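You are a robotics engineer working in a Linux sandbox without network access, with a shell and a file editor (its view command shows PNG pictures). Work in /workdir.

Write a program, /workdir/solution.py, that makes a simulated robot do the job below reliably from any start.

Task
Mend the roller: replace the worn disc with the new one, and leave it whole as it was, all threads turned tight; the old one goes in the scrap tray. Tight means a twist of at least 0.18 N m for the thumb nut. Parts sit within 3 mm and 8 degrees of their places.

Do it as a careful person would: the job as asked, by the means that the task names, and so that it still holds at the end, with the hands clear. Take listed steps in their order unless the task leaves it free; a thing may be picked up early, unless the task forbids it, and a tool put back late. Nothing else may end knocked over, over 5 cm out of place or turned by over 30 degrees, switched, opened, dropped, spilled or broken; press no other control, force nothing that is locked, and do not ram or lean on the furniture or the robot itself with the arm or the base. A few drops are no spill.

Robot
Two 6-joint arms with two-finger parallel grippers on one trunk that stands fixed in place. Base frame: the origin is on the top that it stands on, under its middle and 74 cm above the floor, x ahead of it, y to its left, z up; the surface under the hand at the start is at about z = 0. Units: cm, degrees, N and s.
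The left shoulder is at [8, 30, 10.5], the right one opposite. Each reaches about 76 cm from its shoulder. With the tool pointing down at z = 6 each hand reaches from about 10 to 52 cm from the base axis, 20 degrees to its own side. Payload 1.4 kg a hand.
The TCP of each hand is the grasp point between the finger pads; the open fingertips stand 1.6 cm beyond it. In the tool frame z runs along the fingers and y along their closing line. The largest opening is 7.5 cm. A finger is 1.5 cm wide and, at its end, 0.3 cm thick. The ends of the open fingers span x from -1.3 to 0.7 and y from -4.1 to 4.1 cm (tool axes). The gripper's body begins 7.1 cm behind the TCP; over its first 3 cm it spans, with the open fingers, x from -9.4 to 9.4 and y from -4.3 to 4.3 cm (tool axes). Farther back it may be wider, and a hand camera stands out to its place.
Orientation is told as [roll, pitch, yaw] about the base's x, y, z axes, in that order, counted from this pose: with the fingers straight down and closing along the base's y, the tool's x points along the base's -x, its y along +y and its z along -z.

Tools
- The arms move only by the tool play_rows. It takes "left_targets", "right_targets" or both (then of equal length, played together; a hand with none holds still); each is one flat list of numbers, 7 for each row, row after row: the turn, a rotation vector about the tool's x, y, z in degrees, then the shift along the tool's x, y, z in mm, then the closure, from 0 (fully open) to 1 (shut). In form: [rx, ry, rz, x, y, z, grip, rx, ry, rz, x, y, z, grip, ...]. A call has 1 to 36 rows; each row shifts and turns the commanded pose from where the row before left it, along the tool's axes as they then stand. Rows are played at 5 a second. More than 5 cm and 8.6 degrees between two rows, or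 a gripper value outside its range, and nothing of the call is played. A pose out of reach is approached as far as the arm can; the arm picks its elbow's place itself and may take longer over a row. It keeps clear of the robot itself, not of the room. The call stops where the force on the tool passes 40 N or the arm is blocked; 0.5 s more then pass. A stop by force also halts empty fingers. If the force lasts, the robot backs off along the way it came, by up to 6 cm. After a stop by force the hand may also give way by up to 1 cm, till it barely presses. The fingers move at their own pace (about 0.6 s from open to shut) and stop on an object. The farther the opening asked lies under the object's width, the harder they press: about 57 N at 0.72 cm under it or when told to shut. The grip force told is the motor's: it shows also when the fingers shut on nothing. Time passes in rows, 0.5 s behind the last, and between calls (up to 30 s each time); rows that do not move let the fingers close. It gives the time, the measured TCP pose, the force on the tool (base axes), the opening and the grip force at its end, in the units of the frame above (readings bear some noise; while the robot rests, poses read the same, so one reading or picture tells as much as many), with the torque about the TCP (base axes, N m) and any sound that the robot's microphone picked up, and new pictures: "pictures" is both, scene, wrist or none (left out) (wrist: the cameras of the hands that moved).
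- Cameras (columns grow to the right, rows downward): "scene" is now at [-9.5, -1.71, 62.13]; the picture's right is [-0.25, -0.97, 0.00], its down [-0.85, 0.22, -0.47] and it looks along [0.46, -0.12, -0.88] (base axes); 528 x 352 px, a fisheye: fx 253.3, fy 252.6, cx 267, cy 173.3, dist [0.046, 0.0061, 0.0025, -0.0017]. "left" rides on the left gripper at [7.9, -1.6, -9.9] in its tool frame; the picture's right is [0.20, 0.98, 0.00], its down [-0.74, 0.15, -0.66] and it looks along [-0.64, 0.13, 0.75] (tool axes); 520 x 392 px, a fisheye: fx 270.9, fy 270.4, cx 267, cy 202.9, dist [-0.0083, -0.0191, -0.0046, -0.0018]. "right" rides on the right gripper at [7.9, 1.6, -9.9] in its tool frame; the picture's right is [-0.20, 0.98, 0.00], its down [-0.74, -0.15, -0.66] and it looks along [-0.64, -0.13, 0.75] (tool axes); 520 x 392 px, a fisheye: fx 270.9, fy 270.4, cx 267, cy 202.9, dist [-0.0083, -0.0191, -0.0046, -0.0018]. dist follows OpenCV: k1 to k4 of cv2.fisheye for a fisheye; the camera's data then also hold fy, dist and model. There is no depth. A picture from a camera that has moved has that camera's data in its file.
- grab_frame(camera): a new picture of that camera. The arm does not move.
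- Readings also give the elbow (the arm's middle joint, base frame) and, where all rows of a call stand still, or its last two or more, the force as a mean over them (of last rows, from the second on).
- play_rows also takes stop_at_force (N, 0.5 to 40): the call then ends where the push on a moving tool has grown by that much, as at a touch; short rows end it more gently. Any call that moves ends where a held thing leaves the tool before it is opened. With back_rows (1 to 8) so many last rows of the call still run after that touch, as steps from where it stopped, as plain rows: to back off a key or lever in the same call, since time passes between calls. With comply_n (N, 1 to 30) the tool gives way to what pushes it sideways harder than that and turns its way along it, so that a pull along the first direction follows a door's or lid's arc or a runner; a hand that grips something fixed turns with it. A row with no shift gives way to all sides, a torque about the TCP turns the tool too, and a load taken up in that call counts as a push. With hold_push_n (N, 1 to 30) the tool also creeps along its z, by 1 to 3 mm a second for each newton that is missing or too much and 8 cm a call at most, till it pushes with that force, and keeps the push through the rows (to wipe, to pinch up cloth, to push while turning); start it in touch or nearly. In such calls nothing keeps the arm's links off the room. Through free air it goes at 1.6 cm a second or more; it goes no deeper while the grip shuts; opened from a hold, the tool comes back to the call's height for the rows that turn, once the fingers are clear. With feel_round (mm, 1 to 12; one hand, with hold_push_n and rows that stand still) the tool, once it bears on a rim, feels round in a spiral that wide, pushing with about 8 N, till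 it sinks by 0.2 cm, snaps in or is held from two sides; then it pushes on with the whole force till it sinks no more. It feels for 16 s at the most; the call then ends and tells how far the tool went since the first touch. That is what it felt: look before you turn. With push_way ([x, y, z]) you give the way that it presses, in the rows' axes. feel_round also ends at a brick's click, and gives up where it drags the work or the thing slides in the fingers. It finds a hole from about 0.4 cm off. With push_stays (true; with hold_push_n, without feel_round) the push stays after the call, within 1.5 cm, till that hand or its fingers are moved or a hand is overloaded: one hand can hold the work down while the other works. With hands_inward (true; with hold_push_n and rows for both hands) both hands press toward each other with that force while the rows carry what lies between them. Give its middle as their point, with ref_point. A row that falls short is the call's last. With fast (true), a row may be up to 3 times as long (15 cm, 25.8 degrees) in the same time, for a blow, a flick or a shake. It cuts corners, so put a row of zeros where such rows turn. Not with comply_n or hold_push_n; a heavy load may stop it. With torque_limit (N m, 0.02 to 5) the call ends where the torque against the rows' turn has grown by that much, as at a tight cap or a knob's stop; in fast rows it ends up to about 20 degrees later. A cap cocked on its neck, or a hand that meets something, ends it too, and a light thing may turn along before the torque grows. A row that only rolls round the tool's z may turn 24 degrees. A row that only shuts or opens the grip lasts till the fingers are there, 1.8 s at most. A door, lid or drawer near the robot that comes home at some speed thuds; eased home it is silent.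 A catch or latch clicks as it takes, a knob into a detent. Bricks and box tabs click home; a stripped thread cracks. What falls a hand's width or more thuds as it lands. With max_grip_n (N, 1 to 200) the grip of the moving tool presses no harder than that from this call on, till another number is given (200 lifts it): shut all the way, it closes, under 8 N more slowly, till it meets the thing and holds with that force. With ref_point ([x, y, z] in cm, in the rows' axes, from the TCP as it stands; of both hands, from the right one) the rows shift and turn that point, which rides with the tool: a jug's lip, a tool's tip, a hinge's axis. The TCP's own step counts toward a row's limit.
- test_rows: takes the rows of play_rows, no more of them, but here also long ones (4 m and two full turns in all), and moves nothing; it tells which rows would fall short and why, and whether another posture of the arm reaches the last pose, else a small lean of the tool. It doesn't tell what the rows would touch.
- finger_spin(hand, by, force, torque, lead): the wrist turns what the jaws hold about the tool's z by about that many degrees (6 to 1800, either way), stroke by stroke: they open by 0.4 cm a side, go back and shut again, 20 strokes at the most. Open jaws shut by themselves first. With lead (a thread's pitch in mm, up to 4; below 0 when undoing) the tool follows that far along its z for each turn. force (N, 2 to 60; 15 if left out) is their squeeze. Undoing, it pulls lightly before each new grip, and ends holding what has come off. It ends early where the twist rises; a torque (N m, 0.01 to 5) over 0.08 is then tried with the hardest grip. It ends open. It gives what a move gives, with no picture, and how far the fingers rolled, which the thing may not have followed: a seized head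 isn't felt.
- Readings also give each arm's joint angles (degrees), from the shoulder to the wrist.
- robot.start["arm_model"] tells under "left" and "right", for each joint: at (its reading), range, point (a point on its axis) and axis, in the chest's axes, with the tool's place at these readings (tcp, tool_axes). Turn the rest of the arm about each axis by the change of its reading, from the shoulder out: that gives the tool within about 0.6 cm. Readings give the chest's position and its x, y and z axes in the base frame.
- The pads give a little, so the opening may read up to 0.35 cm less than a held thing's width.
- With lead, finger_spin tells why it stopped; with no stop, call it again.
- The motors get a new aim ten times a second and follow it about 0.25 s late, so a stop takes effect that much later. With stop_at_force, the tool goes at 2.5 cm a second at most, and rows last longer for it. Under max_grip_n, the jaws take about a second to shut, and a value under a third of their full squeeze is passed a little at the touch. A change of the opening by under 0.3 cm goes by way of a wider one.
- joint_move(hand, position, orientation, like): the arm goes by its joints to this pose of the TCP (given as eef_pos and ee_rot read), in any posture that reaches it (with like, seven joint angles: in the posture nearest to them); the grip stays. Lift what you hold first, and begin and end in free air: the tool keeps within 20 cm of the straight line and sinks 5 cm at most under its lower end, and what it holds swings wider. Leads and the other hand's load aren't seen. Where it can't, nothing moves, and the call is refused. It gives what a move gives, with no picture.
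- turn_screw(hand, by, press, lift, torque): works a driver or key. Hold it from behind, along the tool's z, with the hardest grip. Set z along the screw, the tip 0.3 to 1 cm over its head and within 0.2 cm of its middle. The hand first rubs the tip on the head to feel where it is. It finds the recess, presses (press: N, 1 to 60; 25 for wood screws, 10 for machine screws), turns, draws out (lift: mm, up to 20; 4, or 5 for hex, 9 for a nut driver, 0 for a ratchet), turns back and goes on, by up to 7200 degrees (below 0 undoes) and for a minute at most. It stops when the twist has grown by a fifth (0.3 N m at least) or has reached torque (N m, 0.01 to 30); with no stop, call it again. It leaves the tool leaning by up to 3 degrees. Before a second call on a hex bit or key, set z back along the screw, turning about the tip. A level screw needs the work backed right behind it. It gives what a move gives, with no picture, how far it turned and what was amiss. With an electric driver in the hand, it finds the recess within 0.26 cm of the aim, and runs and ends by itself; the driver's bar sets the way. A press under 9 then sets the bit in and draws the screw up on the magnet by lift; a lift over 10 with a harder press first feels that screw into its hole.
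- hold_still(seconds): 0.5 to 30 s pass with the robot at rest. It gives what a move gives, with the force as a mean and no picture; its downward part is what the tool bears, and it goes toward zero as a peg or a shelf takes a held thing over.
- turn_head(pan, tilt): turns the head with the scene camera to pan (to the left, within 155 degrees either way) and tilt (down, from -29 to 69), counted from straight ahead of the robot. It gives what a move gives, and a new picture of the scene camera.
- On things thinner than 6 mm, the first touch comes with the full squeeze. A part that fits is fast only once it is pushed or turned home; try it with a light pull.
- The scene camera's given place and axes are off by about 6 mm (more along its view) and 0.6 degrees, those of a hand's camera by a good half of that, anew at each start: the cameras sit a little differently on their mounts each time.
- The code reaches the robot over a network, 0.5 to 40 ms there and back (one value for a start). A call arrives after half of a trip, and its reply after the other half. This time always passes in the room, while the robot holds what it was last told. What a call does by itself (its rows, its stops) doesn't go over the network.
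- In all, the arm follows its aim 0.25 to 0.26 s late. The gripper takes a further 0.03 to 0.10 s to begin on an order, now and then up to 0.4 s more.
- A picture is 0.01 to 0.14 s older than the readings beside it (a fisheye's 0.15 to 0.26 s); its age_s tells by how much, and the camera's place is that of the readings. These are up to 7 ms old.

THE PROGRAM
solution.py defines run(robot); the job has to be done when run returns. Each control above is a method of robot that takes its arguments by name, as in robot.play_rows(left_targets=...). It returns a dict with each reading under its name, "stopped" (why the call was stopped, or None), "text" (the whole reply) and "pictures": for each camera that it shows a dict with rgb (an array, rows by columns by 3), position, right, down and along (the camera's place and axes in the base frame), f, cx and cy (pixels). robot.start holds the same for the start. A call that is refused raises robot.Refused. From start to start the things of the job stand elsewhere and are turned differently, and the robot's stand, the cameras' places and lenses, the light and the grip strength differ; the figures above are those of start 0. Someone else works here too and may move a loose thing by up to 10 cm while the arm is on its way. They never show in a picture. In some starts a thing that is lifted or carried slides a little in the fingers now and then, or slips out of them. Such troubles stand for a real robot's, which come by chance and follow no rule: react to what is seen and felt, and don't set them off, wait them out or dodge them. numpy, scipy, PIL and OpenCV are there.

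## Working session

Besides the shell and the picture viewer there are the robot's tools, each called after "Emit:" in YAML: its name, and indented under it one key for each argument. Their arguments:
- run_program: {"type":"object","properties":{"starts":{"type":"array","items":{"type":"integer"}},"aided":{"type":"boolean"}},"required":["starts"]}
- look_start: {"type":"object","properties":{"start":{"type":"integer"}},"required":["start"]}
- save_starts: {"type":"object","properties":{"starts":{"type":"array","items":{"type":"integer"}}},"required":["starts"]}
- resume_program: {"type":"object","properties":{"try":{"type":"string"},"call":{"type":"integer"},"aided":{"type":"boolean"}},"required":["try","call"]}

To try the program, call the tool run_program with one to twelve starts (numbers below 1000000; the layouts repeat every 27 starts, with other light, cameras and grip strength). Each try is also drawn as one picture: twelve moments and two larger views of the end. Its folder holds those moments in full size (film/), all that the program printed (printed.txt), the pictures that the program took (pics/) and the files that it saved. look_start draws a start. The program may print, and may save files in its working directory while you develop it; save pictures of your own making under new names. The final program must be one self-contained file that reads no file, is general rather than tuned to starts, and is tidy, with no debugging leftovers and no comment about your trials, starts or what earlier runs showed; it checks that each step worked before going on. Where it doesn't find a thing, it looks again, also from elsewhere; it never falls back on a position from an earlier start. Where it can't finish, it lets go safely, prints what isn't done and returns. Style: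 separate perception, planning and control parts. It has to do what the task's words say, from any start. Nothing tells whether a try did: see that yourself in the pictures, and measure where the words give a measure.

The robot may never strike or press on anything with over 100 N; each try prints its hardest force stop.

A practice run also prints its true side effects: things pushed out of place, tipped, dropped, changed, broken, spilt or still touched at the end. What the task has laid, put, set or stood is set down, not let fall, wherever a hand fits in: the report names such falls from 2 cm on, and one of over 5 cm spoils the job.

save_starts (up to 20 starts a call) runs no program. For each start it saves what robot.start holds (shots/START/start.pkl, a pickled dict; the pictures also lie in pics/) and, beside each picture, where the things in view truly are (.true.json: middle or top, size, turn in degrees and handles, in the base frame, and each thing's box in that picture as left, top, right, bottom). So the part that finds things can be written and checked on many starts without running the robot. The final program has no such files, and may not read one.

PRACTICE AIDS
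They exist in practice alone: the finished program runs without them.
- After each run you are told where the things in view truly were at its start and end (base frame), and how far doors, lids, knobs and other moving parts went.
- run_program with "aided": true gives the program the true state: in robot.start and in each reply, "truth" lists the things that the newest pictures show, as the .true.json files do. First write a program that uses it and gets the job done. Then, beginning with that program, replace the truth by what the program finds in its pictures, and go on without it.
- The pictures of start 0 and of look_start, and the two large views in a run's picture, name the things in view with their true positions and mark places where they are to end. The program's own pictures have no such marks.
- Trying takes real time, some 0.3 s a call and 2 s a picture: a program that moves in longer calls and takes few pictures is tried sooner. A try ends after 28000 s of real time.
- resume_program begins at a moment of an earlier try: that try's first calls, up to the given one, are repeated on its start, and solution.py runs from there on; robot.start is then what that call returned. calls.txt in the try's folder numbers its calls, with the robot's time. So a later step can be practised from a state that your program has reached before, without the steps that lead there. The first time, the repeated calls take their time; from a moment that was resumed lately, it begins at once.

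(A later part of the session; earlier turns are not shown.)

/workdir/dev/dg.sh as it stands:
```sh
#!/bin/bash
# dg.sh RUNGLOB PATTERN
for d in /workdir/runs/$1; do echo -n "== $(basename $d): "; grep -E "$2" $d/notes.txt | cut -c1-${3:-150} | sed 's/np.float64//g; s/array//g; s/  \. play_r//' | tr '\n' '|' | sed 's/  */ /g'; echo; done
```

Emit:
run_program:
  starts: [12,14,15,16,17,18,21,22,23,25,26,4]
  aided: true

```text
start 12: the program ran to its end; ended at 470 s after 351 calls; force stops 0; side effects: none; picture: runs/012_start12/film.png
truly, at the start (base frame, cm): disc middle [26.0, -2.0, 6.0], turned -90.0 degrees; disc middle [26.0, -2.0, 8.8], turned -90.0 degrees; disc middle [15.9, -7.2, 1.0], turned -112.0 degrees; end flange middle [26.0, -2.0, 13.1], turned -90.0 degrees; thumb nut middle [26.0, -2.0, 14.5], turned -90.0 degrees; worn disc middle [26.0, -2.0, 11.6], turned -90.0 degrees; roll scrap top [18.7, 14.7, 0.4], turned -62.0 degrees; scrap tray middle [18.7, 14.7, 1.8], turned -62.0 degrees; roller leaflet middle [46.0, 0.7, 13.3], turned -86.0 degrees
truly, at the end (base frame, cm): disc middle [26.0, -2.0, 6.0], turned -90.0 degrees; disc middle [26.0, -2.0, 8.8], turned -90.0 degrees; disc middle [26.0, -2.0, 11.6], turned -90.0 degrees; end flange middle [26.0, -2.0, 13.1], turned 57.0 degrees; thumb nut middle [21.7, -13.7, 1.7], turned 158.0 degrees; worn disc middle [18.9, 14.9, 1.4], turned -46.0 degrees; roll scrap top [18.8, 14.7, 0.4], turned -62.0 degrees; scrap tray middle [18.8, 14.7, 1.8], turned -62.0 degrees
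the thumb nut slipped out of the fingers
the end flange slipped out of the fingers
Stopped: the thumb nut could not be picked up. Not done: fit and tighten the thumb nut; move the hands clear

start 14: the program ran to its end; ended at 555 s after 412 calls; force stops 0; side effects: none; picture: runs/012_start14/film.png
truly, at the start (base frame, cm): disc middle [31.0, -2.0, 6.0], turned -90.0 degrees; disc middle [31.0, -2.0, 8.8], turned -90.0 degrees; disc middle [33.2, -17.8, 1.0], turned 25.0 degrees; end flange middle [31.0, -2.0, 13.1], turned -90.0 degrees; thumb nut middle [31.0, -2.0, 14.5], turned -90.0 degrees; worn disc middle [31.0, -2.0, 11.6], turned -90.0 degrees; roll scrap top [37.5, 13.2, 0.4], turned -91.0 degrees; scrap tray middle [37.5, 13.2, 1.8], turned -91.0 degrees; roller leaflet middle [57.0, -6.4, 13.3], turned -91.0 degrees
truly, at the end (base frame, cm): disc middle [31.0, -2.0, 6.0], turned -90.0 degrees; nylon spacer middle [31.0, -2.0, 7.4], turned -90.0 degrees; disc middle [31.0, -2.0, 8.8], turned -90.0 degrees; nylon spacer middle [31.0, -2.0, 10.2], turned -90.0 degrees; disc middle [31.0, -2.0, 11.6], turned 31.0 degrees; end flange middle [31.0, -1.9, 13.1], turned -100.0 degrees; thumb nut middle [31.0, -2.0, 14.5], turned 156.0 degrees; worn disc middle [37.6, 13.3, 1.4], turned -68.0 degrees; roll scrap top [37.5, 13.2, 0.4], turned -91.0 degrees; scrap tray middle [37.5, 13.2, 1.8], turned -91.0 degrees; roller leaflet middle [57.0, -6.4, 13.3], turned -91.0 degrees
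the end flange slipped out of the fingers
The roller is mended, its nut is tight, and the worn disc is in the scrap tray.

start 15: the program ran to its end; ended at 520 s after 358 calls; force stops 0; side effects: none; picture: runs/012_start15/film.png
truly, at the start (base frame, cm): disc middle [31.0, -2.0, 6.0], turned -90.0 degrees; disc middle [31.0, -2.0, 8.8], turned -90.0 degrees; disc middle [25.8, -25.1, 1.0], turned -157.0 degrees; end flange middle [31.0, -2.0, 13.1], turned -90.0 degrees; thumb nut middle [31.0, -2.0, 14.5], turned -90.0 degrees; worn disc middle [31.0, -2.0, 11.6], turned -90.0 degrees; roll scrap top [26.2, 19.2, 0.4], turned -114.0 degrees; scrap tray middle [26.2, 19.2, 1.8], turned -114.0 degrees; roller leaflet middle [54.3, 0.2, 13.3], turned -97.0 degrees
truly, at the end (base frame, cm): disc middle [31.0, -2.0, 6.0], turned -90.0 degrees; disc middle [31.0, -2.0, 8.8], turned -90.0 degrees; nylon spacer middle [31.0, -2.0, 10.2], turned -90.0 degrees; disc middle [31.0, -2.0, 11.6], turned -149.0 degrees; end flange middle [31.0, -2.0, 13.1], turned -55.0 degrees; thumb nut middle [31.0, -2.0, 14.5], turned -146.0 degrees; worn disc middle [26.3, 19.3, 1.4], turned -64.0 degrees; roll scrap top [26.2, 19.2, 0.4], turned -114.0 degrees; roller leaflet middle [54.3, 0.2, 13.3], turned -97.0 degrees; scrap tray middle [26.2, 19.2, 1.8], turned -114.0 degrees
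The roller is mended, its nut is tight, and the worn disc is in the scrap tray.

start 16: the program ran to its end; ended at 530 s after 365 calls; force stops 0; side effects: none; picture: runs/012_start16/film.png
truly, at the start (base frame, cm): disc middle [26.0, -7.0, 6.0], turned -90.0 degrees; disc middle [26.0, -7.0, 8.8], turned -90.0 degrees; disc middle [19.1, -18.5, 1.0], turned -39.0 degrees; end flange middle [26.0, -7.0, 13.1], turned -90.0 degrees; thumb nut middle [26.0, -7.0, 14.5], turned -90.0 degrees; worn disc middle [26.0, -7.0, 11.6], turned -90.0 degrees; roll scrap top [27.7, 16.8, 0.4], turned -54.0 degrees; scrap tray middle [27.7, 16.8, 1.8], turned -54.0 degrees; roller leaflet middle [50.8, -4.3, 13.3], turned -91.0 degrees
truly, at the end (base frame, cm): disc middle [26.0, -7.0, 6.0], turned -90.0 degrees; disc middle [26.0, -7.0, 8.8], turned -90.0 degrees; nylon spacer middle [26.0, -7.0, 10.2], turned -90.0 degrees; disc middle [26.0, -7.0, 11.6], turned -90.0 degrees; end flange middle [26.1, -7.0, 13.1], turned -90.0 degrees; thumb nut middle [26.0, -7.0, 14.5], turned -177.0 degrees; worn disc middle [27.9, 17.0, 1.4], turned -8.0 degrees; roll scrap top [27.7, 16.8, 0.4], turned -54.0 degrees; roller leaflet middle [50.8, -4.3, 13.3], turned -91.0 degrees; scrap tray middle [27.7, 16.8, 1.8], turned -54.0 degrees
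The roller is mended, its nut is tight, and the worn disc is in the scrap tray.

start 17: the program ran to its end; ended at 541 s after 379 calls; force stops 0; side effects: none; picture: runs/012_start17/film.png
truly, at the start (base frame, cm): disc middle [26.0, -2.0, 6.0], turned -90.0 degrees; disc middle [26.0, -2.0, 8.8], turned -90.0 degrees; disc middle [28.1, -22.7, 1.0], turned 170.0 degrees; end flange middle [26.0, -2.0, 13.1], turned -90.0 degrees; thumb nut middle [26.0, -2.0, 14.5], turned -90.0 degrees; worn disc middle [26.0, -2.0, 11.6], turned -90.0 degrees; roll scrap top [22.7, 17.1, 0.4], turned -83.0 degrees; scrap tray middle [22.7, 17.1, 1.8], turned -83.0 degrees; roller leaflet middle [44.7, 0.3, 13.3], turned -87.0 degrees
truly, at the end (base frame, cm): disc middle [26.0, -2.0, 6.0], turned -90.0 degrees; disc middle [26.0, -2.0, 8.8], turned -90.0 degrees; nylon spacer middle [26.0, -2.0, 10.2], turned -90.0 degrees; disc middle [26.0, -2.0, 11.6], turned -90.0 degrees; end flange middle [26.0, -2.0, 13.1], turned -60.0 degrees; thumb nut middle [26.0, -2.0, 14.5], turned -142.0 degrees; worn disc middle [24.9, 16.4, 1.4], turned -86.0 degrees; roll scrap top [23.1, 17.3, 0.4], turned -82.0 degrees; roller leaflet middle [44.7, 0.3, 13.3], turned -87.0 degrees; scrap tray middle [23.1, 17.3, 1.8], turned -82.0 degrees
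The roller is mended, its nut is tight, and the worn disc is in the scrap tray.

start 18: the program ran to its end; ended at 542 s after 371 calls; force stops 0; side effects: none; picture: runs/012_start18/film.png
truly, at the start (base frame, cm): disc middle [21.0, -7.0, 6.0], turned -90.0 degrees; nylon spacer middle [21.0, -7.0, 7.4], turned -90.0 degrees; disc middle [21.0, -7.0, 8.8], turned -90.0 degrees; disc middle [25.4, -18.9, 1.0], turned 62.0 degrees; end flange middle [21.0, -7.0, 13.1], turned -90.0 degrees; thumb nut middle [21.0, -7.0, 14.5], turned -90.0 degrees; worn disc middle [21.0, -7.0, 11.6], turned -90.0 degrees; roll scrap top [21.2, 10.4, 0.4], turned -72.0 degrees; roller leaflet middle [43.9, -5.9, 13.3], turned -85.0 degrees; scrap tray middle [21.2, 10.4, 1.8], turned -72.0 degrees
truly, at the end (base frame, cm): disc middle [21.0, -7.0, 6.0], turned -90.0 degrees; nylon spacer middle [21.0, -7.0, 7.4], turned -90.0 degrees; disc middle [21.0, -7.0, 8.8], turned -90.0 degrees; nylon spacer middle [21.0, -7.0, 10.2], turned -90.0 degrees; disc middle [21.0, -7.0, 11.6], turned 91.0 degrees; end flange middle [21.0, -7.0, 13.1], turned -123.0 degrees; thumb nut middle [21.0, -7.0, 14.5], turned -174.0 degrees; worn disc middle [21.3, 10.7, 1.4], turned -30.0 degrees; roll scrap top [21.2, 10.4, 0.4], turned -72.0 degrees; scrap tray middle [21.2, 10.4, 1.8], turned -72.0 degrees; roller leaflet middle [43.9, -5.9, 13.3], turned -85.0 degrees
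The roller is mended, its nut is tight, and the worn disc is in the scrap tray.

start 21: the program ran to its end; ended at 513 s after 358 calls; force stops 0; side effects: none; picture: runs/012_start21/film.png
truly, at the start (base frame, cm): disc middle [26.0, -7.0, 6.0], turned -90.0 degrees; disc middle [26.0, -7.0, 8.8], turned -90.0 degrees; disc middle [25.9, -30.9, 1.0], turned 152.0 degrees; end flange middle [26.0, -7.0, 13.1], turned -90.0 degrees; thumb nut middle [26.0, -7.0, 14.5], turned -90.0 degrees; worn disc middle [26.0, -7.0, 11.6], turned -90.0 degrees; roll scrap top [20.2, 14.2, 0.4], turned -115.0 degrees; scrap tray middle [20.2, 14.2, 1.8], turned -115.0 degrees; roller leaflet middle [48.7, -3.4, 13.3], turned -81.0 degrees
truly, at the end (base frame, cm): disc middle [26.0, -7.0, 6.0], turned -90.0 degrees; nylon spacer middle [26.0, -7.0, 7.4], turned -90.0 degrees; disc middle [26.0, -7.0, 8.8], turned -90.0 degrees; nylon spacer middle [26.0, -7.0, 10.2], turned -90.0 degrees; disc middle [26.0, -7.0, 11.6], turned -90.0 degrees; end flange middle [26.0, -6.9, 13.1], turned -60.0 degrees; thumb nut middle [26.0, -7.0, 14.5], turned 179.0 degrees; worn disc middle [20.6, 14.3, 1.4], turned -55.0 degrees; roll scrap top [20.2, 14.2, 0.4], turned -115.0 degrees; roller leaflet middle [48.7, -3.4, 13.3], turned -81.0 degrees; scrap tray middle [20.2, 14.2, 1.8], turned -115.0 degrees
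The roller is mended, its nut is tight, and the worn disc is in the scrap tray.

start 22: the program ran to its end; ended at 519 s after 366 calls; force stops 0; side effects: none; picture: runs/012_start22/film.png
truly, at the start (base frame, cm): disc middle [26.0, 3.0, 6.0], turned -90.0 degrees; disc middle [26.0, 3.0, 8.8], turned -90.0 degrees; disc middle [17.5, -8.7, 1.0], turned -4.0 degrees; end flange middle [26.0, 3.0, 13.1], turned -90.0 degrees; thumb nut middle [26.0, 3.0, 14.5], turned -90.0 degrees; worn disc middle [26.0, 3.0, 11.6], turned -90.0 degrees; roll scrap top [20.5, 22.1, 0.4], turned -84.0 degrees; scrap tray middle [20.5, 22.1, 1.8], turned -84.0 degrees; roller leaflet middle [46.7, -6.8, 13.3], turned -105.0 degrees
truly, at the end (base frame, cm): disc middle [26.0, 3.0, 6.0], turned -90.0 degrees; disc middle [26.0, 3.0, 8.8], turned -90.0 degrees; nylon spacer middle [26.0, 3.0, 10.2], turned -90.0 degrees; disc middle [26.0, 3.0, 11.6], turned -30.0 degrees; end flange middle [26.1, 3.0, 13.1], turned -54.0 degrees; thumb nut middle [26.0, 3.0, 14.5], turned -162.0 degrees; worn disc middle [20.8, 22.2, 1.4], turned -17.0 degrees; roll scrap top [20.5, 22.1, 0.4], turned -84.0 degrees; roller leaflet middle [46.7, -6.8, 13.3], turned -105.0 degrees; scrap tray middle [20.5, 22.1, 1.8], turned -84.0 degrees
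The roller is mended, its nut is tight, and the worn disc is in the scrap tray.

start 23: the program ran to its end; ended at 540 s after 375 calls; force stops 0; side effects: none; picture: runs/012_start23/film.png
truly, at the start (base frame, cm): disc middle [26.0, 3.0, 6.0], turned -90.0 degrees; disc middle [26.0, 3.0, 8.8], turned -90.0 degrees; disc middle [26.1, -21.1, 1.0], turned -135.0 degrees; end flange middle [26.0, 3.0, 13.1], turned -90.0 degrees; thumb nut middle [26.0, 3.0, 14.5], turned -90.0 degrees; worn disc middle [26.0, 3.0, 11.6], turned -90.0 degrees; roll scrap top [34.2, 23.8, 0.4], turned -104.0 degrees; scrap tray middle [34.2, 23.8, 1.8], turned -104.0 degrees; roller leaflet middle [44.2, -8.8, 13.3], turned -94.0 degrees
truly, at the end (base frame, cm): disc middle [26.0, 3.0, 6.0], turned -90.0 degrees; disc middle [26.0, 3.0, 8.8], turned -90.0 degrees; nylon spacer middle [26.0, 3.0, 10.2], turned -90.0 degrees; disc middle [26.0, 3.0, 11.6], turned -90.0 degrees; end flange middle [26.0, 3.0, 13.1], turned -56.0 degrees; thumb nut middle [26.0, 3.0, 14.5], turned -160.0 degrees; worn disc middle [34.5, 24.1, 1.4], turned -49.0 degrees; roll scrap top [34.2, 23.8, 0.4], turned -104.0 degrees; roller leaflet middle [44.2, -8.8, 13.3], turned -94.0 degrees; scrap tray middle [34.2, 23.8, 1.8], turned -104.0 degrees
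the new disc slipped out of the fingers
The roller is mended, its nut is tight, and the worn disc is in the scrap tray.

start 25: the program ran to its end; ended at 521 s after 365 calls; force stops 0; side effects: none; picture: runs/012_start25/film.png
truly, at the start (base frame, cm): disc middle [26.0, -12.0, 6.0], turned -90.0 degrees; nylon spacer middle [26.0, -12.0, 7.4], turned -90.0 degrees; disc middle [26.0, -12.0, 8.8], turned -90.0 degrees; nylon spacer middle [26.0, -12.0, 10.2], turned -90.0 degrees; disc middle [22.2, -23.9, 1.0], turned 133.0 degrees; end flange middle [26.0, -12.0, 13.1], turned -90.0 degrees; thumb nut middle [26.0, -12.0, 14.5], turned -90.0 degrees; worn disc middle [26.0, -12.0, 11.6], turned -90.0 degrees; roll scrap top [19.9, 11.1, 0.4], turned -57.0 degrees; roller leaflet middle [51.0, -3.3, 13.3], turned -94.0 degrees; scrap tray middle [19.9, 11.1, 1.8], turned -57.0 degrees
truly, at the end (base frame, cm): disc middle [26.0, -12.0, 6.0], turned -90.0 degrees; nylon spacer middle [26.0, -12.0, 7.4], turned -90.0 degrees; disc middle [26.0, -12.0, 8.8], turned -90.0 degrees; nylon spacer middle [26.0, -12.0, 10.2], turned -90.0 degrees; disc middle [26.0, -12.0, 11.6], turned 90.0 degrees; end flange middle [26.0, -11.9, 13.1], turned -56.0 degrees; thumb nut middle [26.0, -12.0, 14.5], turned -160.0 degrees; worn disc middle [20.1, 11.2, 1.4], turned -80.0 degrees; roll scrap top [19.9, 11.1, 0.4], turned -57.0 degrees; roller leaflet middle [51.0, -3.3, 13.3], turned -94.0 degrees; scrap tray middle [19.9, 11.1, 1.8], turned -57.0 degrees; rose boutonniere middle [21.1, 83.0, 1.3], turned -10.0 degrees; pin tin middle [9.0, 83.0, 1.0], turned -90.0 degrees
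the end flange slipped out of the fingers
The roller is mended, its nut is tight, and the worn disc is in the scrap tray.

start 26: the program ran to its end; ended at 517 s after 356 calls; force stops 0; side effects: none; picture: runs/012_start26/film.png
truly, at the start (base frame, cm): disc middle [31.0, -7.0, 6.0], turned -90.0 degrees; nylon spacer middle [31.0, -7.0, 7.4], turned -90.0 degrees; disc middle [31.0, -7.0, 8.8], turned -90.0 degrees; nylon spacer middle [31.0, -7.0, 10.2], turned -90.0 degrees; disc middle [26.8, -32.5, 1.0], turned -13.0 degrees; end flange middle [31.0, -7.0, 13.1], turned -90.0 degrees; thumb nut middle [31.0, -7.0, 14.5], turned -90.0 degrees; worn disc middle [31.0, -7.0, 11.6], turned -90.0 degrees; roll scrap top [18.6, 8.6, 0.4], turned -82.0 degrees; roller leaflet middle [50.5, -6.4, 13.3], turned -94.0 degrees; scrap tray middle [18.6, 8.6, 1.8], turned -82.0 degrees
truly, at the end (base frame, cm): disc middle [31.0, -7.0, 6.0], turned -90.0 degrees; nylon spacer middle [31.0, -7.0, 7.4], turned -90.0 degrees; disc middle [31.0, -7.0, 8.8], turned -90.0 degrees; nylon spacer middle [31.0, -7.0, 10.2], turned -90.0 degrees; disc middle [31.0, -7.0, 11.6], turned 31.0 degrees; end flange middle [31.0, -7.0, 13.1], turned -119.0 degrees; thumb nut middle [31.0, -7.0, 14.5], turned 146.0 degrees; worn disc middle [18.6, 8.6, 1.4], turned -99.0 degrees; roll scrap top [18.6, 8.6, 0.4], turned -82.0 degrees; roller leaflet middle [50.5, -6.4, 13.3], turned -94.0 degrees; scrap tray middle [18.6, 8.6, 1.8], turned -82.0 degrees
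The roller is mended, its nut is tight, and the worn disc is in the scrap tray.

start 4: the program ran to its end; ended at 548 s after 392 calls; force stops 0; side effects: none; picture: runs/012_start4/film.png
truly, at the start (base frame, cm): disc middle [31.0, -7.0, 6.0], turned -90.0 degrees; nylon spacer middle [31.0, -7.0, 7.4], turned -90.0 degrees; disc middle [31.0, -7.0, 8.8], turned -90.0 degrees; disc middle [26.8, -21.1, 1.0], turned -1.0 degrees; end flange middle [31.0, -7.0, 13.1], turned -90.0 degrees; thumb nut middle [31.0, -7.0, 14.5], turned -90.0 degrees; worn disc middle [31.0, -7.0, 11.6], turned -90.0 degrees; roll scrap top [19.0, 4.1, 0.4], turned -56.0 degrees; roller leaflet middle [54.9, -6.9, 13.3], turned -89.0 degrees; scrap tray middle [19.0, 4.1, 1.8], turned -56.0 degrees
truly, at the end (base frame, cm): disc middle [31.0, -7.0, 6.0], turned -90.0 degrees; nylon spacer middle [31.0, -7.0, 7.4], turned -90.0 degrees; disc middle [31.0, -7.0, 8.8], turned -90.0 degrees; nylon spacer middle [31.0, -7.0, 10.2], turned -90.0 degrees; disc middle [31.0, -7.0, 11.6], turned 31.0 degrees; end flange middle [31.0, -7.0, 13.1], turned -100.0 degrees; thumb nut middle [31.0, -7.0, 14.5], turned 176.0 degrees; worn disc middle [19.0, 4.0, 1.4], turned -72.0 degrees; roll scrap top [19.0, 4.1, 0.4], turned -56.0 degrees; scrap tray middle [19.0, 4.1, 1.8], turned -56.0 degrees; roller leaflet middle [54.9, -6.9, 13.3], turned -89.0 degrees
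The roller is mended, its nut is tight, and the worn disc is in the scrap tray.
```

```bash
cd /workdir; cat > dev/tq.py <<'E'
import glob,re,sys
for d in sorted(glob.glob('/workdir/runs/'+sys.argv[1])):
    t=open(d+'/notes.txt').read()
    print(d[-7:],re.findall(r'stroke (\d+) False (\S+)',t),' '.join(re.findall(r'\] tighten \S+ (\S+)',t)[-12:]),'| undo',' '.join('%s'%a[1:] for a,b in re.findall(r'\] undo \S+ (\S+) (\S+)',t)[:16:2]),'| probes',len(re.findall(r'\] probe',t)))
E
python3 dev/tq.py '012_*'; dev/dg.sh "012_*" "left the tool|thud|sound|crack" 260 | grep '|'
```

```text
start12 []  | undo  | probes 4
start14 [('16', '-59.62')] 0.11 0.30 0.35 0.60 | undo 0.38 0.41 0.86 0.82 0.74 0.57 0.52 0.42 | probes 5
start15 [('16', '-58.33')] 0.16 0.40 0.61 | undo 0.38 0.82 0.86 0.73 0.53 0.67 0.88 0.85 | probes 3
start16 [('16', '-64.67')] 0.29 0.33 0.57 | undo 0.23 0.87 0.78 0.65 0.74 0.95 0.81 0.72 | probes 3
start17 [('16', '-55.49')] 0.08 0.27 0.53 | undo 0.20 0.62 0.49 0.70 0.91 0.83 0.71 0.60 | probes 3
start18 [('16', '-55.61')] 0.24 0.44 0.56 | undo 0.22 0.72 0.83 0.64 0.62 0.45 0.64 0.83 | probes 3
start21 [('16', '-56.96')] 0.16 0.35 0.52 | undo 0.17 0.46 0.58 0.68 0.94 0.86 0.74 0.61 | probes 3
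start22 [('16', '-52.63')] 0.14 0.35 0.53 | undo 0.26 0.83 0.98 0.87 0.70 0.58 0.45 0.35 | probes 3
start23 [('16', '-62.95')] 0.29 0.33 0.56 | undo 0.24 0.80 0.71 0.54 0.57 0.80 0.93 0.85 | probes 3
start25 [('16', '-55.37')] 0.15 0.36 0.51 | undo 0.23 0.93 0.96 0.87 0.65 0.56 0.49 0.36 | probes 3
start26 [('16', '-45.81')] 0.07 0.36 0.50 | undo 0.34 0.59 0.77 0.84 0.88 0.77 0.69 0.55 | probes 3
_start4 [('16', '-52.73')] 0.23 0.35 0.59 | undo 0.28 0.99 0.89 0.70 0.60 0.85 0.84 0.83 | probes 5
== 012_start12: [100] r t163 [27.27, -16.72, 8.95] [0.3, -22.3, 34.4] F [1.3, 0.9, 0.9] T [-0.04, 0.04, 0.02] w 0.00 43.20 heard: thud|[134] r t214 [27.4, -16.12, 14.89] [-2.0, -12.3, 5.3] F [-0.5, 0.3, 0.7] T [0.03, -0.03, -0.03] w 0.00 42.60 heard: thud stopped in row 13 (right hand): the held thing left the tool; the commanded pose is now the measured one|
== 012_start14: [208] r t282 [26.21, -9.69, 17.8] [-0.8, -15.8, 50.4] F [1.2, -0.2, 1.6] T [0.05, 0.0, 0.05] w 0.00 39.20 stopped in row 7 (right hand): the held thing left the tool; the commanded pose is now the measured one|
== 012_start23: [156] r t234 [25.88, -21.4, 12.04] [1.8, -18.4, 23.8] F [0.1, 0.4, 1.3] T [0.04, 0.07, -0.01] w 0.00 43.70 stopped in row 4 (right hand): the held thing left the tool; the commanded pose is now the measured one|
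== 012_start25: [116] r t182 [25.17, -10.96, 18.69] [2.1, -19.7, 39.2] F [0.1, -0.6, 0.8] T [0.04, 0.02, -0.02] w 0.00 39.70 stopped in row 8 (right hand): the held thing left the tool; the commanded pose is now the measured one|
```

```bash
cd /workdir; ls; ls src dev; wc -l src/*; cat build.sh; ls runs | tail -30
```

```text
__pycache__
build.sh
dev
pics
runs
shots
solution.py
src
start0
dev:
a.png
b.png
cal0.py
cam.py
crop.py
dg.sh
dims.py
e1.py
e2.py
ed.py
fing.py
fing2.py
fing3.py
fing4.py
fit0.py
fit2.pkl
kin.py
lib0.py
ln.sh
m1.png
m2.png
mkset.py
mont.py
o1.txt
o2.txt
pics.py
poses.pkl
replay.py
set.pkl
sol.py
t_find.py
t_fing.py
t_fit2.py
t_lean.py
t_mask.py
t_part.py
t_rows.py
t_scene.py
t_shaft.py
t_stiff.py
t_survey.py
t_tray.py
tq.py
vw.py
z1.py
z2.py
z3.py
z4.py
z5.py

src:
a_geom.py
b_shapes.py
c_percep.py
c_scene.py
c_things.py
d_plan.py
e_arm.py
f_job.py
x1.py
x2.py
x3.py
x4.py
x5.py
z_dev.py
  119 src/a_geom.py
   94 src/b_shapes.py
  219 src/c_percep.py
   93 src/c_scene.py
   79 src/c_things.py
  303 src/d_plan.py
  242 src/e_arm.py
  509 src/f_job.py
   29 src/x1.py
   45 src/x2.py
   14 src/x3.py
   13 src/x4.py
   17 src/x5.py
   58 src/z_dev.py
 1834 total
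#!/bin/bash
# build.sh MAIN [final | checkpoint files...]: dev build keeps #DEV lines and the recorder
cd /workdir/src
M=$1; shift
if [ "$1" = final ]; then cat a_geom.py b_shapes.py c_*.py d_plan.py e_arm.py $M | grep -v '#DEV' > ../solution.py
else cat a_geom.py b_shapes.py c_*.py d_plan.py e_arm.py $M z_dev.py > ../solution.py
  cd ..; python3 -c "import sys;print('_CK =',{f:open(f,'rb').read().hex() for f in sys.argv[1:]})" "$@" >> solution.py; fi
python3 -m py_compile /workdir/solution.py
009_start19
009_start20
009_start24
009_start3
009_start5
010_start0
010_start1
010_start10
010_start11
010_start19
010_start2
010_start4
010_start5
010_start6
010_start7
010_start8
010_start9
011_start0
012_start12
012_start14
012_start15
012_start16
012_start17
012_start18
012_start21
012_start22
012_start23
012_start25
012_start26
012_start4
```

```bash
cd /workdir; cat src/f_job.py
```

```text
# ======================================================================================
# The job
# ======================================================================================

PITCH = 0.125
THREAD_START = NUT_SEAT + 6 * PITCH  # where the loose nut rests on the stud
HEX_SHOULDER = DISC_SEAT + 1.7       # where a disc rests that is not in line with the shaft
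TIGHT = 0.18 + 0.27                  # N m: what is asked, and a margin for the wrist's friction
HEAD_POSES = ((0, 60), (-25, 62), (25, 62))
BRISK, GENTLE = {"fast": True, "turn_step": 18}, {"turn_step": 4.5}
ATTEMPTS = 6
# Offsets at which a part is tried on the stud; the camera is least sure along its view (x).
PROBES = [(x, y, 0) for x, y in ((0, 0), (0.15, 0), (-0.15, 0), (0, 0.15), (0, -0.15), (0.3, 0),
                                 (-0.3, 0))]


class Job:
    def __init__(self, robot):
        if robot.start['time'] > 0: return  #DEV
        self.robot, self.bench = robot, Bench()
        self.arms = {side: Arm(robot, side) for side in ("left", "right")}
        self.working = None  # the one arm that is over the bench

    # ---- moving about

    def travel(self, arm, goal):
        if self.working is not arm:
            self.withdraw()
            self.working = arm
        arm.travel(goal, self.bench.obstacles(arm.model))

    def withdraw(self):
        if self.working:
            self.travel(self.working, self.working.model.rest_pose())
            self.working = None

    def nearest_arm(self, *points):
        return min(self.arms.values(),
                   key=lambda arm: length(np.array(points) - arm.kinematics.foot).max())

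    # ---- looking

    def cover_fixtures(self, picture, own_arm=None):
        """Blank out the robot, the roller and the leaflet, whose print shows the same parts."""
        strings, bench = [TRUNK_BALLS], self.bench
        for arm in self.arms.values():
            strings += arm.model.balls(arm.joints, arm.hand)[:1 if arm is own_arm else 3]
        picture.cover([(DARK, cylinder(radius, -radius, radius, 8) + centre)
                       for *centre, radius in np.vstack(strings)], 0)
        for frame, shape in ((bench.stand, bench.roller_shape()), (bench.leaflet, LEAFLET)):
            if frame is not None:
                picture.cover(placed(shape, frame), 2)
        if own_arm and own_arm.load:
            picture.cover(placed(vague(own_arm.load), own_arm.held), 4)
        return picture

    def head_pictures(self):
        self.withdraw()
        for pan, tilt in HEAD_POSES:
            reply = self.robot.turn_head(pan=pan, tilt=tilt)
            yield self.cover_fixtures(Picture(reply["pictures"]["scene"]))

    def look(self, arm, unsure=None):
        """A hand camera's picture, located against the stand where that is in view."""
        picture, bench = arm.look(), self.bench
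        shape = bench.roller_shape(but=unsure)
        if unsure:
            shape += [(UNSURE, cylinder(unsure.radius + 0.2, unsure.seat, STUD_TOP + 1.3))]
        if arm.load:
            shape += placed(vague(arm.load), inverse(bench.stand) @ arm.held)
        arm.calibration.learn(picture, arm.reading, arm.joints, shape, bench.stand)
        _cam(bench, arm, picture)  #DEV
        return picture

    def look_at_table(self, arm):
        return self.cover_fixtures(self.look(arm), arm)

    def overviews(self):
        """Pictures of the table from ever other places."""
        yield from self.head_pictures()
        for arm in self.arms.values():
            for lookout in self.bench.lookouts(arm.model):
                self.travel(arm, lookout)
                yield self.look_at_table(arm)

    def survey(self):
        """Draw the arms aside and find the things with the head's camera."""
        bench = self.bench
        for arm in self.arms.values():
            x, y, _ = arm.tool[:3, 3]
            arm.move(pose([min(x, arm.kinematics.foot[0] + 21), y, 14], TOOL_DOWN), step=3)
            arm.travel(arm.model.rest_pose(), TRUNK_BALLS)
            bench.resting_arms[arm.side] = np.vstack(arm.model.balls(arm.joints, arm.hand))
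        for picture in self.head_pictures():
            if bench.stand is None:
                bench.stand = find_stand(picture, bench.roller_shape())
            if bench.leaflet is None:
                bench.leaflet = find_leaflet(self.cover_fixtures(picture))
            if bench.tray is None:
                bench.tray = find_tray(self.cover_fixtures(picture))
            if bench.stand is not None and bench.tray is not None:
                bench.clutter = clutter_view(picture)
                self.note_place(NEW_DISC, find_part(picture, NEW_DISC, WORK_AREA))
                return
        raise Trouble("the roller or the scrap tray was not found")

    def calibrate(self, arm):
        """Locate the arm's camera on its hand, and the hand against the roller."""
        bench = self.bench
        for lookout in bench.lookouts(arm.model):
            self.travel(arm, lookout)
            if arm.find_own_camera():
                break
        for lift in (0, 2, 4):
            self.travel(arm, shifted(bench.side_view(arm.model), lift * UP))
            if self.look(arm).located:
                break
        else:
            raise Trouble(f"the {arm.side} hand's camera does not make out the roller")
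        for swing in (35, -35, 0):
            self.travel(arm, bench.top_view(arm.model, swing))
            self.look(arm)

    def prepare(self):
        self.survey()
        first_needed = self.nearest_arm(self.bench.on_axis())
        for arm in sorted(self.arms.values(), key=lambda arm: arm is first_needed):
            self.calibrate(arm)
        if NEW_DISC not in self.bench.lying:
            self.search(NEW_DISC)

    def note_place(self, part, frame):
        self.bench.lying.pop(part, None)
        if frame is not None:
            self.bench.lying[part] = frame
        return frame is not None

    def search(self, part, region=WORK_AREA):
        for picture in self.overviews():
            if self.note_place(part, find_part(picture, part, region)):
                return
        raise Trouble(f"the {part.name} was not found")

    def sight(self, arm, part):
        """Look for a lying part with the hand camera; how far it is from where it was thought."""
        picture, expected = self.look_at_table(arm), self.bench.lying[part]
        frame = None if part is WORN_DISC else fit_part(picture, part, expected, (0.4, 0.4, 0.5))
        if frame is None:
            frame = find_part(picture, part, length(TABLE - expected[:3, 3]) < 12)
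        return length(frame[:2, 3] - expected[:2, 3]) if self.note_place(part, frame) else np.inf

    def sight_on_shaft(self, arm, part):
        """Note whether a part is on the shaft and how high; True if it is on its seat."""
        bench = self.bench
        heights = {NUT: (NUT_SEAT, (NUT_SEAT + THREAD_START) / 2, THREAD_START),
                   NEW_DISC: (DISC_SEAT, HEX_SHOULDER)}.get(part, (part.seat,))
        for swing in (0, 40, -40):
            self.travel(arm, bench.top_view(arm.model, swing))
            picture = self.look(arm, unsure=part)
            for height in heights:
                frame = fit_part(picture, part, bench.on_shaft(height), (0.05, 0.3, 0.5),
                                 placed(bench.roller_shape(but=part), bench.stand))
                if frame is not None and abs(frame[2, 3] - height) < 0.35:
                    seated = abs(frame[2, 3] - part.seat) < 0.25
                    bench.mounted[part] = part.seat if seated else frame[2, 3]
                    return seated
        bench.mounted.pop(part, None)
        return False

    def sight_load(self, arm, view):
        """Measure how the held part sits in the fingers; False if it is not made out."""
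        arm.move(view)
        picture, roller = self.look(arm), placed(self.bench.roller_shape(), self.bench.stand)
        frame = fit_part(picture, arm.load, arm.held, (0.1, 0.1, 0.5), roller)
        if frame is None or length(frame[:3, 3] - arm.held[:3, 3]) > 0.3:
            frame = fit_part(picture, arm.load, arm.held, (0.5, 0.5, 6), roller)
        if frame is not None:
            arm.in_hand = inverse(arm.tool) @ frame
        note('held', _pp(arm.held), 'off axis', transform(inverse(self.bench.stand), arm.held[:3, 3]))  #DEV
        return frame is not None

    # ---- taking hold

    def take(self, part):
        """Get a part into a hand from wherever it is; the arm that then holds it."""
        bench = self.bench
        if self.working and self.working.load is part:
            return self.working
        if part not in bench.mounted:
            return self.pick_up(part)
        also = [bench.tray[:3, 3]] if part is WORN_DISC else []
        arm = self.nearest_arm(bench.on_axis(), *also)
        if part is NUT:
            self.unscrew(arm)
        else:
            self.pull_off(arm, part)
        return arm

    def pick_up(self, part):
        bench, region = self.bench, WORK_AREA
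        for _ in range(ATTEMPTS):
            if part not in bench.lying:
                self.search(part, region)
                region = WORK_AREA & (length(TABLE - bench.lying[part][:3, 3]) > 2)
            model, *way = bench.plan_pick([arm.model for arm in self.arms.values()], part)
            arm = self.arms[model.side]
            arm.set_opening(part.opening)
            if self.close_in(arm, part, way) and arm.grasp(part, bench.lying[part]):
                del bench.lying[part]
                arm.rise(HOVER)
                return arm
            arm.set_opening(part.opening)
            arm.rise(max(0, HOVER + 2 - arm.tool[2, 3]))
        raise Trouble(f"the {part.name} could not be picked up")

    def close_in(self, arm, part, way):
        """Bring the fingers round a lying part, looking on the way; False if it was moved."""
        def grip(lift):
            return shifted(self.bench.grip_on(part, self.bench.lying[part], *way), lift * UP)

        self.travel(arm, grip(HOVER))
        for lift, leeway in ((part.height + 1, 2.0), (0.3, 0.8)):
            if self.sight(arm, part) > leeway:
                return False
            arm.move(grip(lift + 2), grip(lift), step=1.5)
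        if self.sight(arm, part) > 0.8:
            return False
        arm.settle(grip(0))
        return True

    def reach_over_shaft(self, arm, part, grip):
        arm.set_opening(part.opening)
        above = STUD_TOP + 1.5 - self.bench.mounted[part]
        self.travel(arm, shifted(grip, above * UP))
        self.look(arm)
        arm.move(shifted(grip, 0.2 * UP), step=1)

    def pull_off(self, arm, part):
        bench = self.bench
        frame = bench.on_shaft(bench.mounted[part])
        grip = bench.grip_on(part, frame, arm.model.facing(bench.on_axis()),
                             bench.lean_at_roller(arm.model, part))
        self.reach_over_shaft(arm, part, grip)
        arm.settle(grip)
        del bench.mounted[part]
        if not arm.grasp(part, frame):
            raise Slip(f"the fingers did not find the {part.name} on the shaft")
        arm.move(shifted(grip, (STUD_TOP + 1.5 - frame[2, 3]) * UP), step=0.5)

    # ---- putting down

    def stand_on(self, arm, spot, yaw):
        """Lower the held part until it stands, and let go."""
        part = arm.load
        goal = carrying(arm.in_hand, spot, yaw)
        arm.move(shifted(goal, 4 * UP), shifted(goal, 0.6 * UP), step=1.5)
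        if not arm.sink(shifted(goal, -1.5 * UP), 0.3, steer=False):
            raise Trouble(f"nothing bears the {part.name} where it was to be set down")
        self.note_place(part, upright(arm.held[:, 3], spot[2], bearing(arm.held[:, 0])))
        arm.release()
        arm.rise(HOVER)

    def park(self, arm):
        bench = self.bench
        for _ in range(ATTEMPTS):
            way = bench.plan_parking(arm.model, arm.load, arm.in_hand)
            if way is None:
                break
            self.travel(arm, shifted(carrying(arm.in_hand, *way), HOVER * UP))
            near = length(TABLE - way[0]) < arm.load.radius + 2
            in_the_way = clutter_view(self.look_at_table(arm)) & near
            note('clutter', in_the_way.sum())  #DEV
            if in_the_way.sum() * CELL ** 2 < 1:
                return self.stand_on(arm, *way)
            bench.clutter |= in_the_way
        raise Trouble(f"there is no room to put down the {arm.load.name}")

    def put_in_tray(self, arm):
        bench = self.bench
        for _ in range(ATTEMPTS):
            way = bench.plan_scrapping(arm.model, arm.in_hand)
            if way is None:
                return self.park(arm)
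            self.travel(arm, shifted(carrying(arm.in_hand, *way), HOVER * UP))
            expected, tray = bench.tray, fit_tray(self.look_at_table(arm), bench.tray)
            if tray is None:
                tray = next((found for found in map(find_tray, self.overviews())
                             if found is not None), None)
            if tray is None:
                break
            bench.tray = tray
            if self.working is arm and length(twist_between(expected, tray) * [1, 1, 0, 0, 0, 7]) < 2:
                return self.stand_on(arm, tray[:3, 3] + TRAY_FLOOR * UP, way[1])
        raise Trouble("the scrap tray was not found again")

    def thread_on(self, arm):
        """Get the held part over the stud's tip; False if it first needs a better grip."""
        bench, part = self.bench, arm.load
        yaw = bench.mounting_yaw(part, arm.in_hand, arm.model.facing(bench.on_axis()))

        def above_tip(lift, aside=(0, 0, 0)):
            point = bench.on_axis(STUD_TOP + lift) + turn(UP * yaw * DEG) @ aside
            return carrying(arm.in_hand, point, yaw)

        def in_reach():
            return arm.model.solve(above_tip(1.5))[1] > 1

        if not in_reach():
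            return False
        self.travel(arm, above_tip(1.5))
        for aside in PROBES:
            if not any(self.sight_load(arm, above_tip(1.5, (-back, 0, 0))) for back in (0, 2, 5)):
                break
            yaw = bench.mounting_yaw(part, arm.in_hand, yaw)
            if not in_reach():
                break
            arm.move(above_tip(1.2, aside), above_tip(0.7, aside))
            arm.sink(above_tip(-0.4, aside), 0.15, steer=True)
            note('probe', aside, arm.held[2, 3])  #DEV
            if arm.held[2, 3] < STUD_TOP - 0.3:
                return True
            arm.move(above_tip(1.5))
        return False

    def slide_down(self, arm, height):
        """Lower the held part on the shaft, turning it to and fro where it catches."""
        yaw = arm.yaw
        for twist in (6, 12, 35, 0):
            arm.sink(carrying(arm.in_hand, self.bench.on_axis(height - 0.5), yaw), 0.3, steer=False)
            if arm.held[2, 3] < height + 0.4:
                break
            pressing = self.bench.on_axis(arm.held[2, 3] - 0.4)
            arm.move(*[carrying(arm.in_hand, pressing, yaw + angle) for angle in (twist, -twist, 0)],
                     turn_step=2, torque_limit=0.25)

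    # ---- the nut

    def nut_grip(self, arm):
        """How the nut sits in the fingers when they take it on the stud."""
        lean = self.bench.lean_at_roller(arm.model, NUT)
        return inverse(hand_pose(NUT.tip_height * UP, 0, lean))

    def stroke_angle(self, arm):
        return wrap(arm.yaw - arm.model.facing(self.bench.on_axis()))

    def swing(self, arm, heights, angles, **options):
        """Turn the hand about the shaft, with the nut's place in it at the given heights."""
        facing = arm.model.facing(self.bench.on_axis())
        count = int(abs(angles[1] - angles[0]) / options.get("turn_step", 8) / 0.9) + 2
        return arm.move(*[carrying(arm.in_hand, self.bench.on_axis(height), facing + angle)
                          for height, angle in zip(np.linspace(*heights, count),
                                                   np.linspace(*angles, count))][1:], **options)

    def regrip_nut(self, arm, height, angle, grip_force, look):
        """Swing the open hand to angle and shut the fingers on the nut."""
        self.swing(arm, (height, height), (self.stroke_angle(arm), angle), fast=True, turn_step=24)
        if look:
            self.look(arm, unsure=NUT)
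            arm.settle(carrying(arm.in_hand, self.bench.on_axis(height), arm.yaw))
        arm.set_opening(0, max_grip_n=grip_force)
        if abs(arm.opening - 2 * NUT.radius) > 0.5:
            raise Slip("the fingers did not find the thumb nut on the stud")

    def let_go_of_nut(self, arm, height):
        unstrained = arm.as_read(carrying(arm.in_hand, self.bench.on_axis(height), arm.yaw))
        arm.load, arm.in_hand = None, self.nut_grip(arm)
        arm.play([unstrained] * 2, [1.0, arm.closure_for(NUT.opening)], max_grip_n=FIRM_GRIP)

    def unscrew(self, arm):
        """Undo the nut stroke by stroke, pulling lightly, until it comes away."""
        bench, half = self.bench, STROKE / 2
        height, arm.in_hand = bench.mounted[NUT], self.nut_grip(arm)
        self.reach_over_shaft(arm, NUT, carrying(arm.in_hand, bench.on_axis(height),
                                                 arm.model.facing(bench.on_axis())))
        del bench.mounted[NUT]
        for stroke in range(30):
            self.regrip_nut(arm, height, -half, FIRM_GRIP, look=stroke % 8 == 0)
            before = arm.tool
            self.swing(arm, (height, height + 0.8), (-half, half), **(BRISK if stroke else {}))
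            note('rise', stroke, arm.tool[2, 3] - before[2, 3])  #DEV
            if arm.tool[2, 3] - before[2, 3] > 0.2:
                self.swing(arm, (height + 0.8, height + 1.4), (half, half - 4))
            if arm.tool[2, 3] - before[2, 3] > 0.6:
                arm.load, arm.in_hand = NUT, inverse(before) @ bench.on_shaft(height)
                self.swing(arm, (height + 1.4, STUD_TOP + 1.5), (half, 0))
                return
            height = min(height + PITCH * STROKE / 360, THREAD_START + 0.2)
            self.let_go_of_nut(arm, height)
        raise Trouble("the thumb nut does not come off")

    def screw_down(self, arm):
        """Run the nut down with a light grip until it resists; True once it is tight."""
        half, height, resisted = STROKE / 2, THREAD_START, False
        for stroke in range(24):
            first = self.stroke_angle(arm)
            clear_run = stroke > 0 and not resisted and height > NUT.seat + 0.45 * PITCH
            ran_free = self.swing(arm, (height - 0.3,) * 2, (first, -half), max_grip_n=LIGHT_GRIP,
                                  torque_limit=0.2 if clear_run else 0.12,
                                  **(BRISK if clear_run else GENTLE))
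            height = max(height - PITCH * (first - self.stroke_angle(arm)) / 360, NUT.seat)
            note('stroke', stroke, ran_free, self.stroke_angle(arm), height, _pp(arm.held))  #DEV
            self.let_go_of_nut(arm, height)
            resisted = resisted or not ran_free
            if (not ran_free or stroke > 18) and self.tighten(arm, height):
                return True
            self.regrip_nut(arm, height, half, LIGHT_GRIP, look=stroke % 6 == 0)
        self.let_go_of_nut(arm, height)
        return False

    def tighten(self, arm, height):
        """Turn on in small steps with a firm grip; True once the nut takes the full torque."""
        self.regrip_nut(arm, height, 20, FIRM_GRIP, look=True)
        for angle in np.arange(20, -20, -1.5):
            self.swing(arm, (height, height), (angle, angle - 1.5), rest=2)
            note('tighten', angle, arm.torque[2], _tp(arm.tool))  #DEV
            if arm.torque[2] > TIGHT:
                break
        tight = arm.torque[2] > TIGHT
        self.let_go_of_nut(arm, height)
        return tight

    # ---- the steps

    def persist(self, part, attempt):
        """Repeat an attempt on a part until it has worked, finding the part again after a slip."""
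        for _ in range(ATTEMPTS):
            try:
                if attempt(part):
                    return
            except Slip as slip:
                print(slip)
                arm = self.working
                arm.set_opening(part.opening)
                self.travel(arm, self.bench.top_view(arm.model))
                self.sight_on_shaft(arm, part)
        raise Trouble(f"the {part.name} did not get to its place")

    def set_aside(self, part):
        bench = self.bench
        if part not in bench.mounted:
            self.search(part)
        if part in bench.mounted or bench.in_tray(part):
            self.park(self.take(part))
        return True

    def scrap(self, part):
        bench = self.bench
        if part not in bench.mounted and part not in bench.lying:
            self.search(part)
        if not bench.in_tray(part):
            arm = self.take(part)
            self.put_in_tray(arm)
            self.sight(arm, part)
        if bench.in_tray(part): note('OVERVIEW'); list(self.head_pictures())  #DEV
        return bench.in_tray(part)

    def mount(self, part):
        if part is not NUT and self.bench.mounted.get(part) == part.seat:
            return True
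        arm, secure = self.take(part), True
        if not self.thread_on(arm):
            self.park(arm)
            return False
        if part is NUT:
            self.slide_down(arm, THREAD_START)
            secure = self.screw_down(arm)
        else:
            self.slide_down(arm, part.seat)
            arm.release()
        arm.rise(STUD_TOP + 3.5 - arm.tool[2, 3])
        return self.sight_on_shaft(arm, part) and secure

    def steps(self):
        return [("find the things", self.prepare)] + [
            (f"{words} the {part.name}", partial(self.persist, part, attempt))
            for words, part, attempt in (
                ("take off", NUT, self.set_aside), ("take off", FLANGE, self.set_aside),
                ("scrap", WORN_DISC, self.scrap), ("fit", NEW_DISC, self.mount),
                ("fit", FLANGE, self.mount), ("fit and tighten", NUT, self.mount))
        ] + [("move the hands clear", self.withdraw)]

    def give_up(self):
        """Put down what is held, open the fingers and move the hands clear."""
        for arm in self.arms.values():
            with suppress(Trouble, self.robot.Refused):
                if arm.load:
                    self.park(arm)
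                if arm is self.working:
                    arm.set_opening(arm.FULL_OPENING)
                    arm.rise(3)
                    self.withdraw()


def run(robot):
    job = Job(robot)
    job, first = (job, 0) if robot.start['time'] == 0 else restore(robot)  #DEV
    steps = job.steps()
    for index, (_, step) in enumerate(steps):
        if index < first: continue  #DEV
        try:
            step()
            checkpoint(job, index + 1)  #DEV
        except (Trouble, robot.Refused) as trouble:
            note('TROUBLE', _tb.format_exc())  #DEV
            job.give_up()
            print(f"Stopped: {trouble}. Not done:", "; ".join(name for name, _ in steps[index:]))
            return
    print("The roller is mended, its nut is tight, and the worn disc is in the scrap tray.")
    return job  #DEV
```

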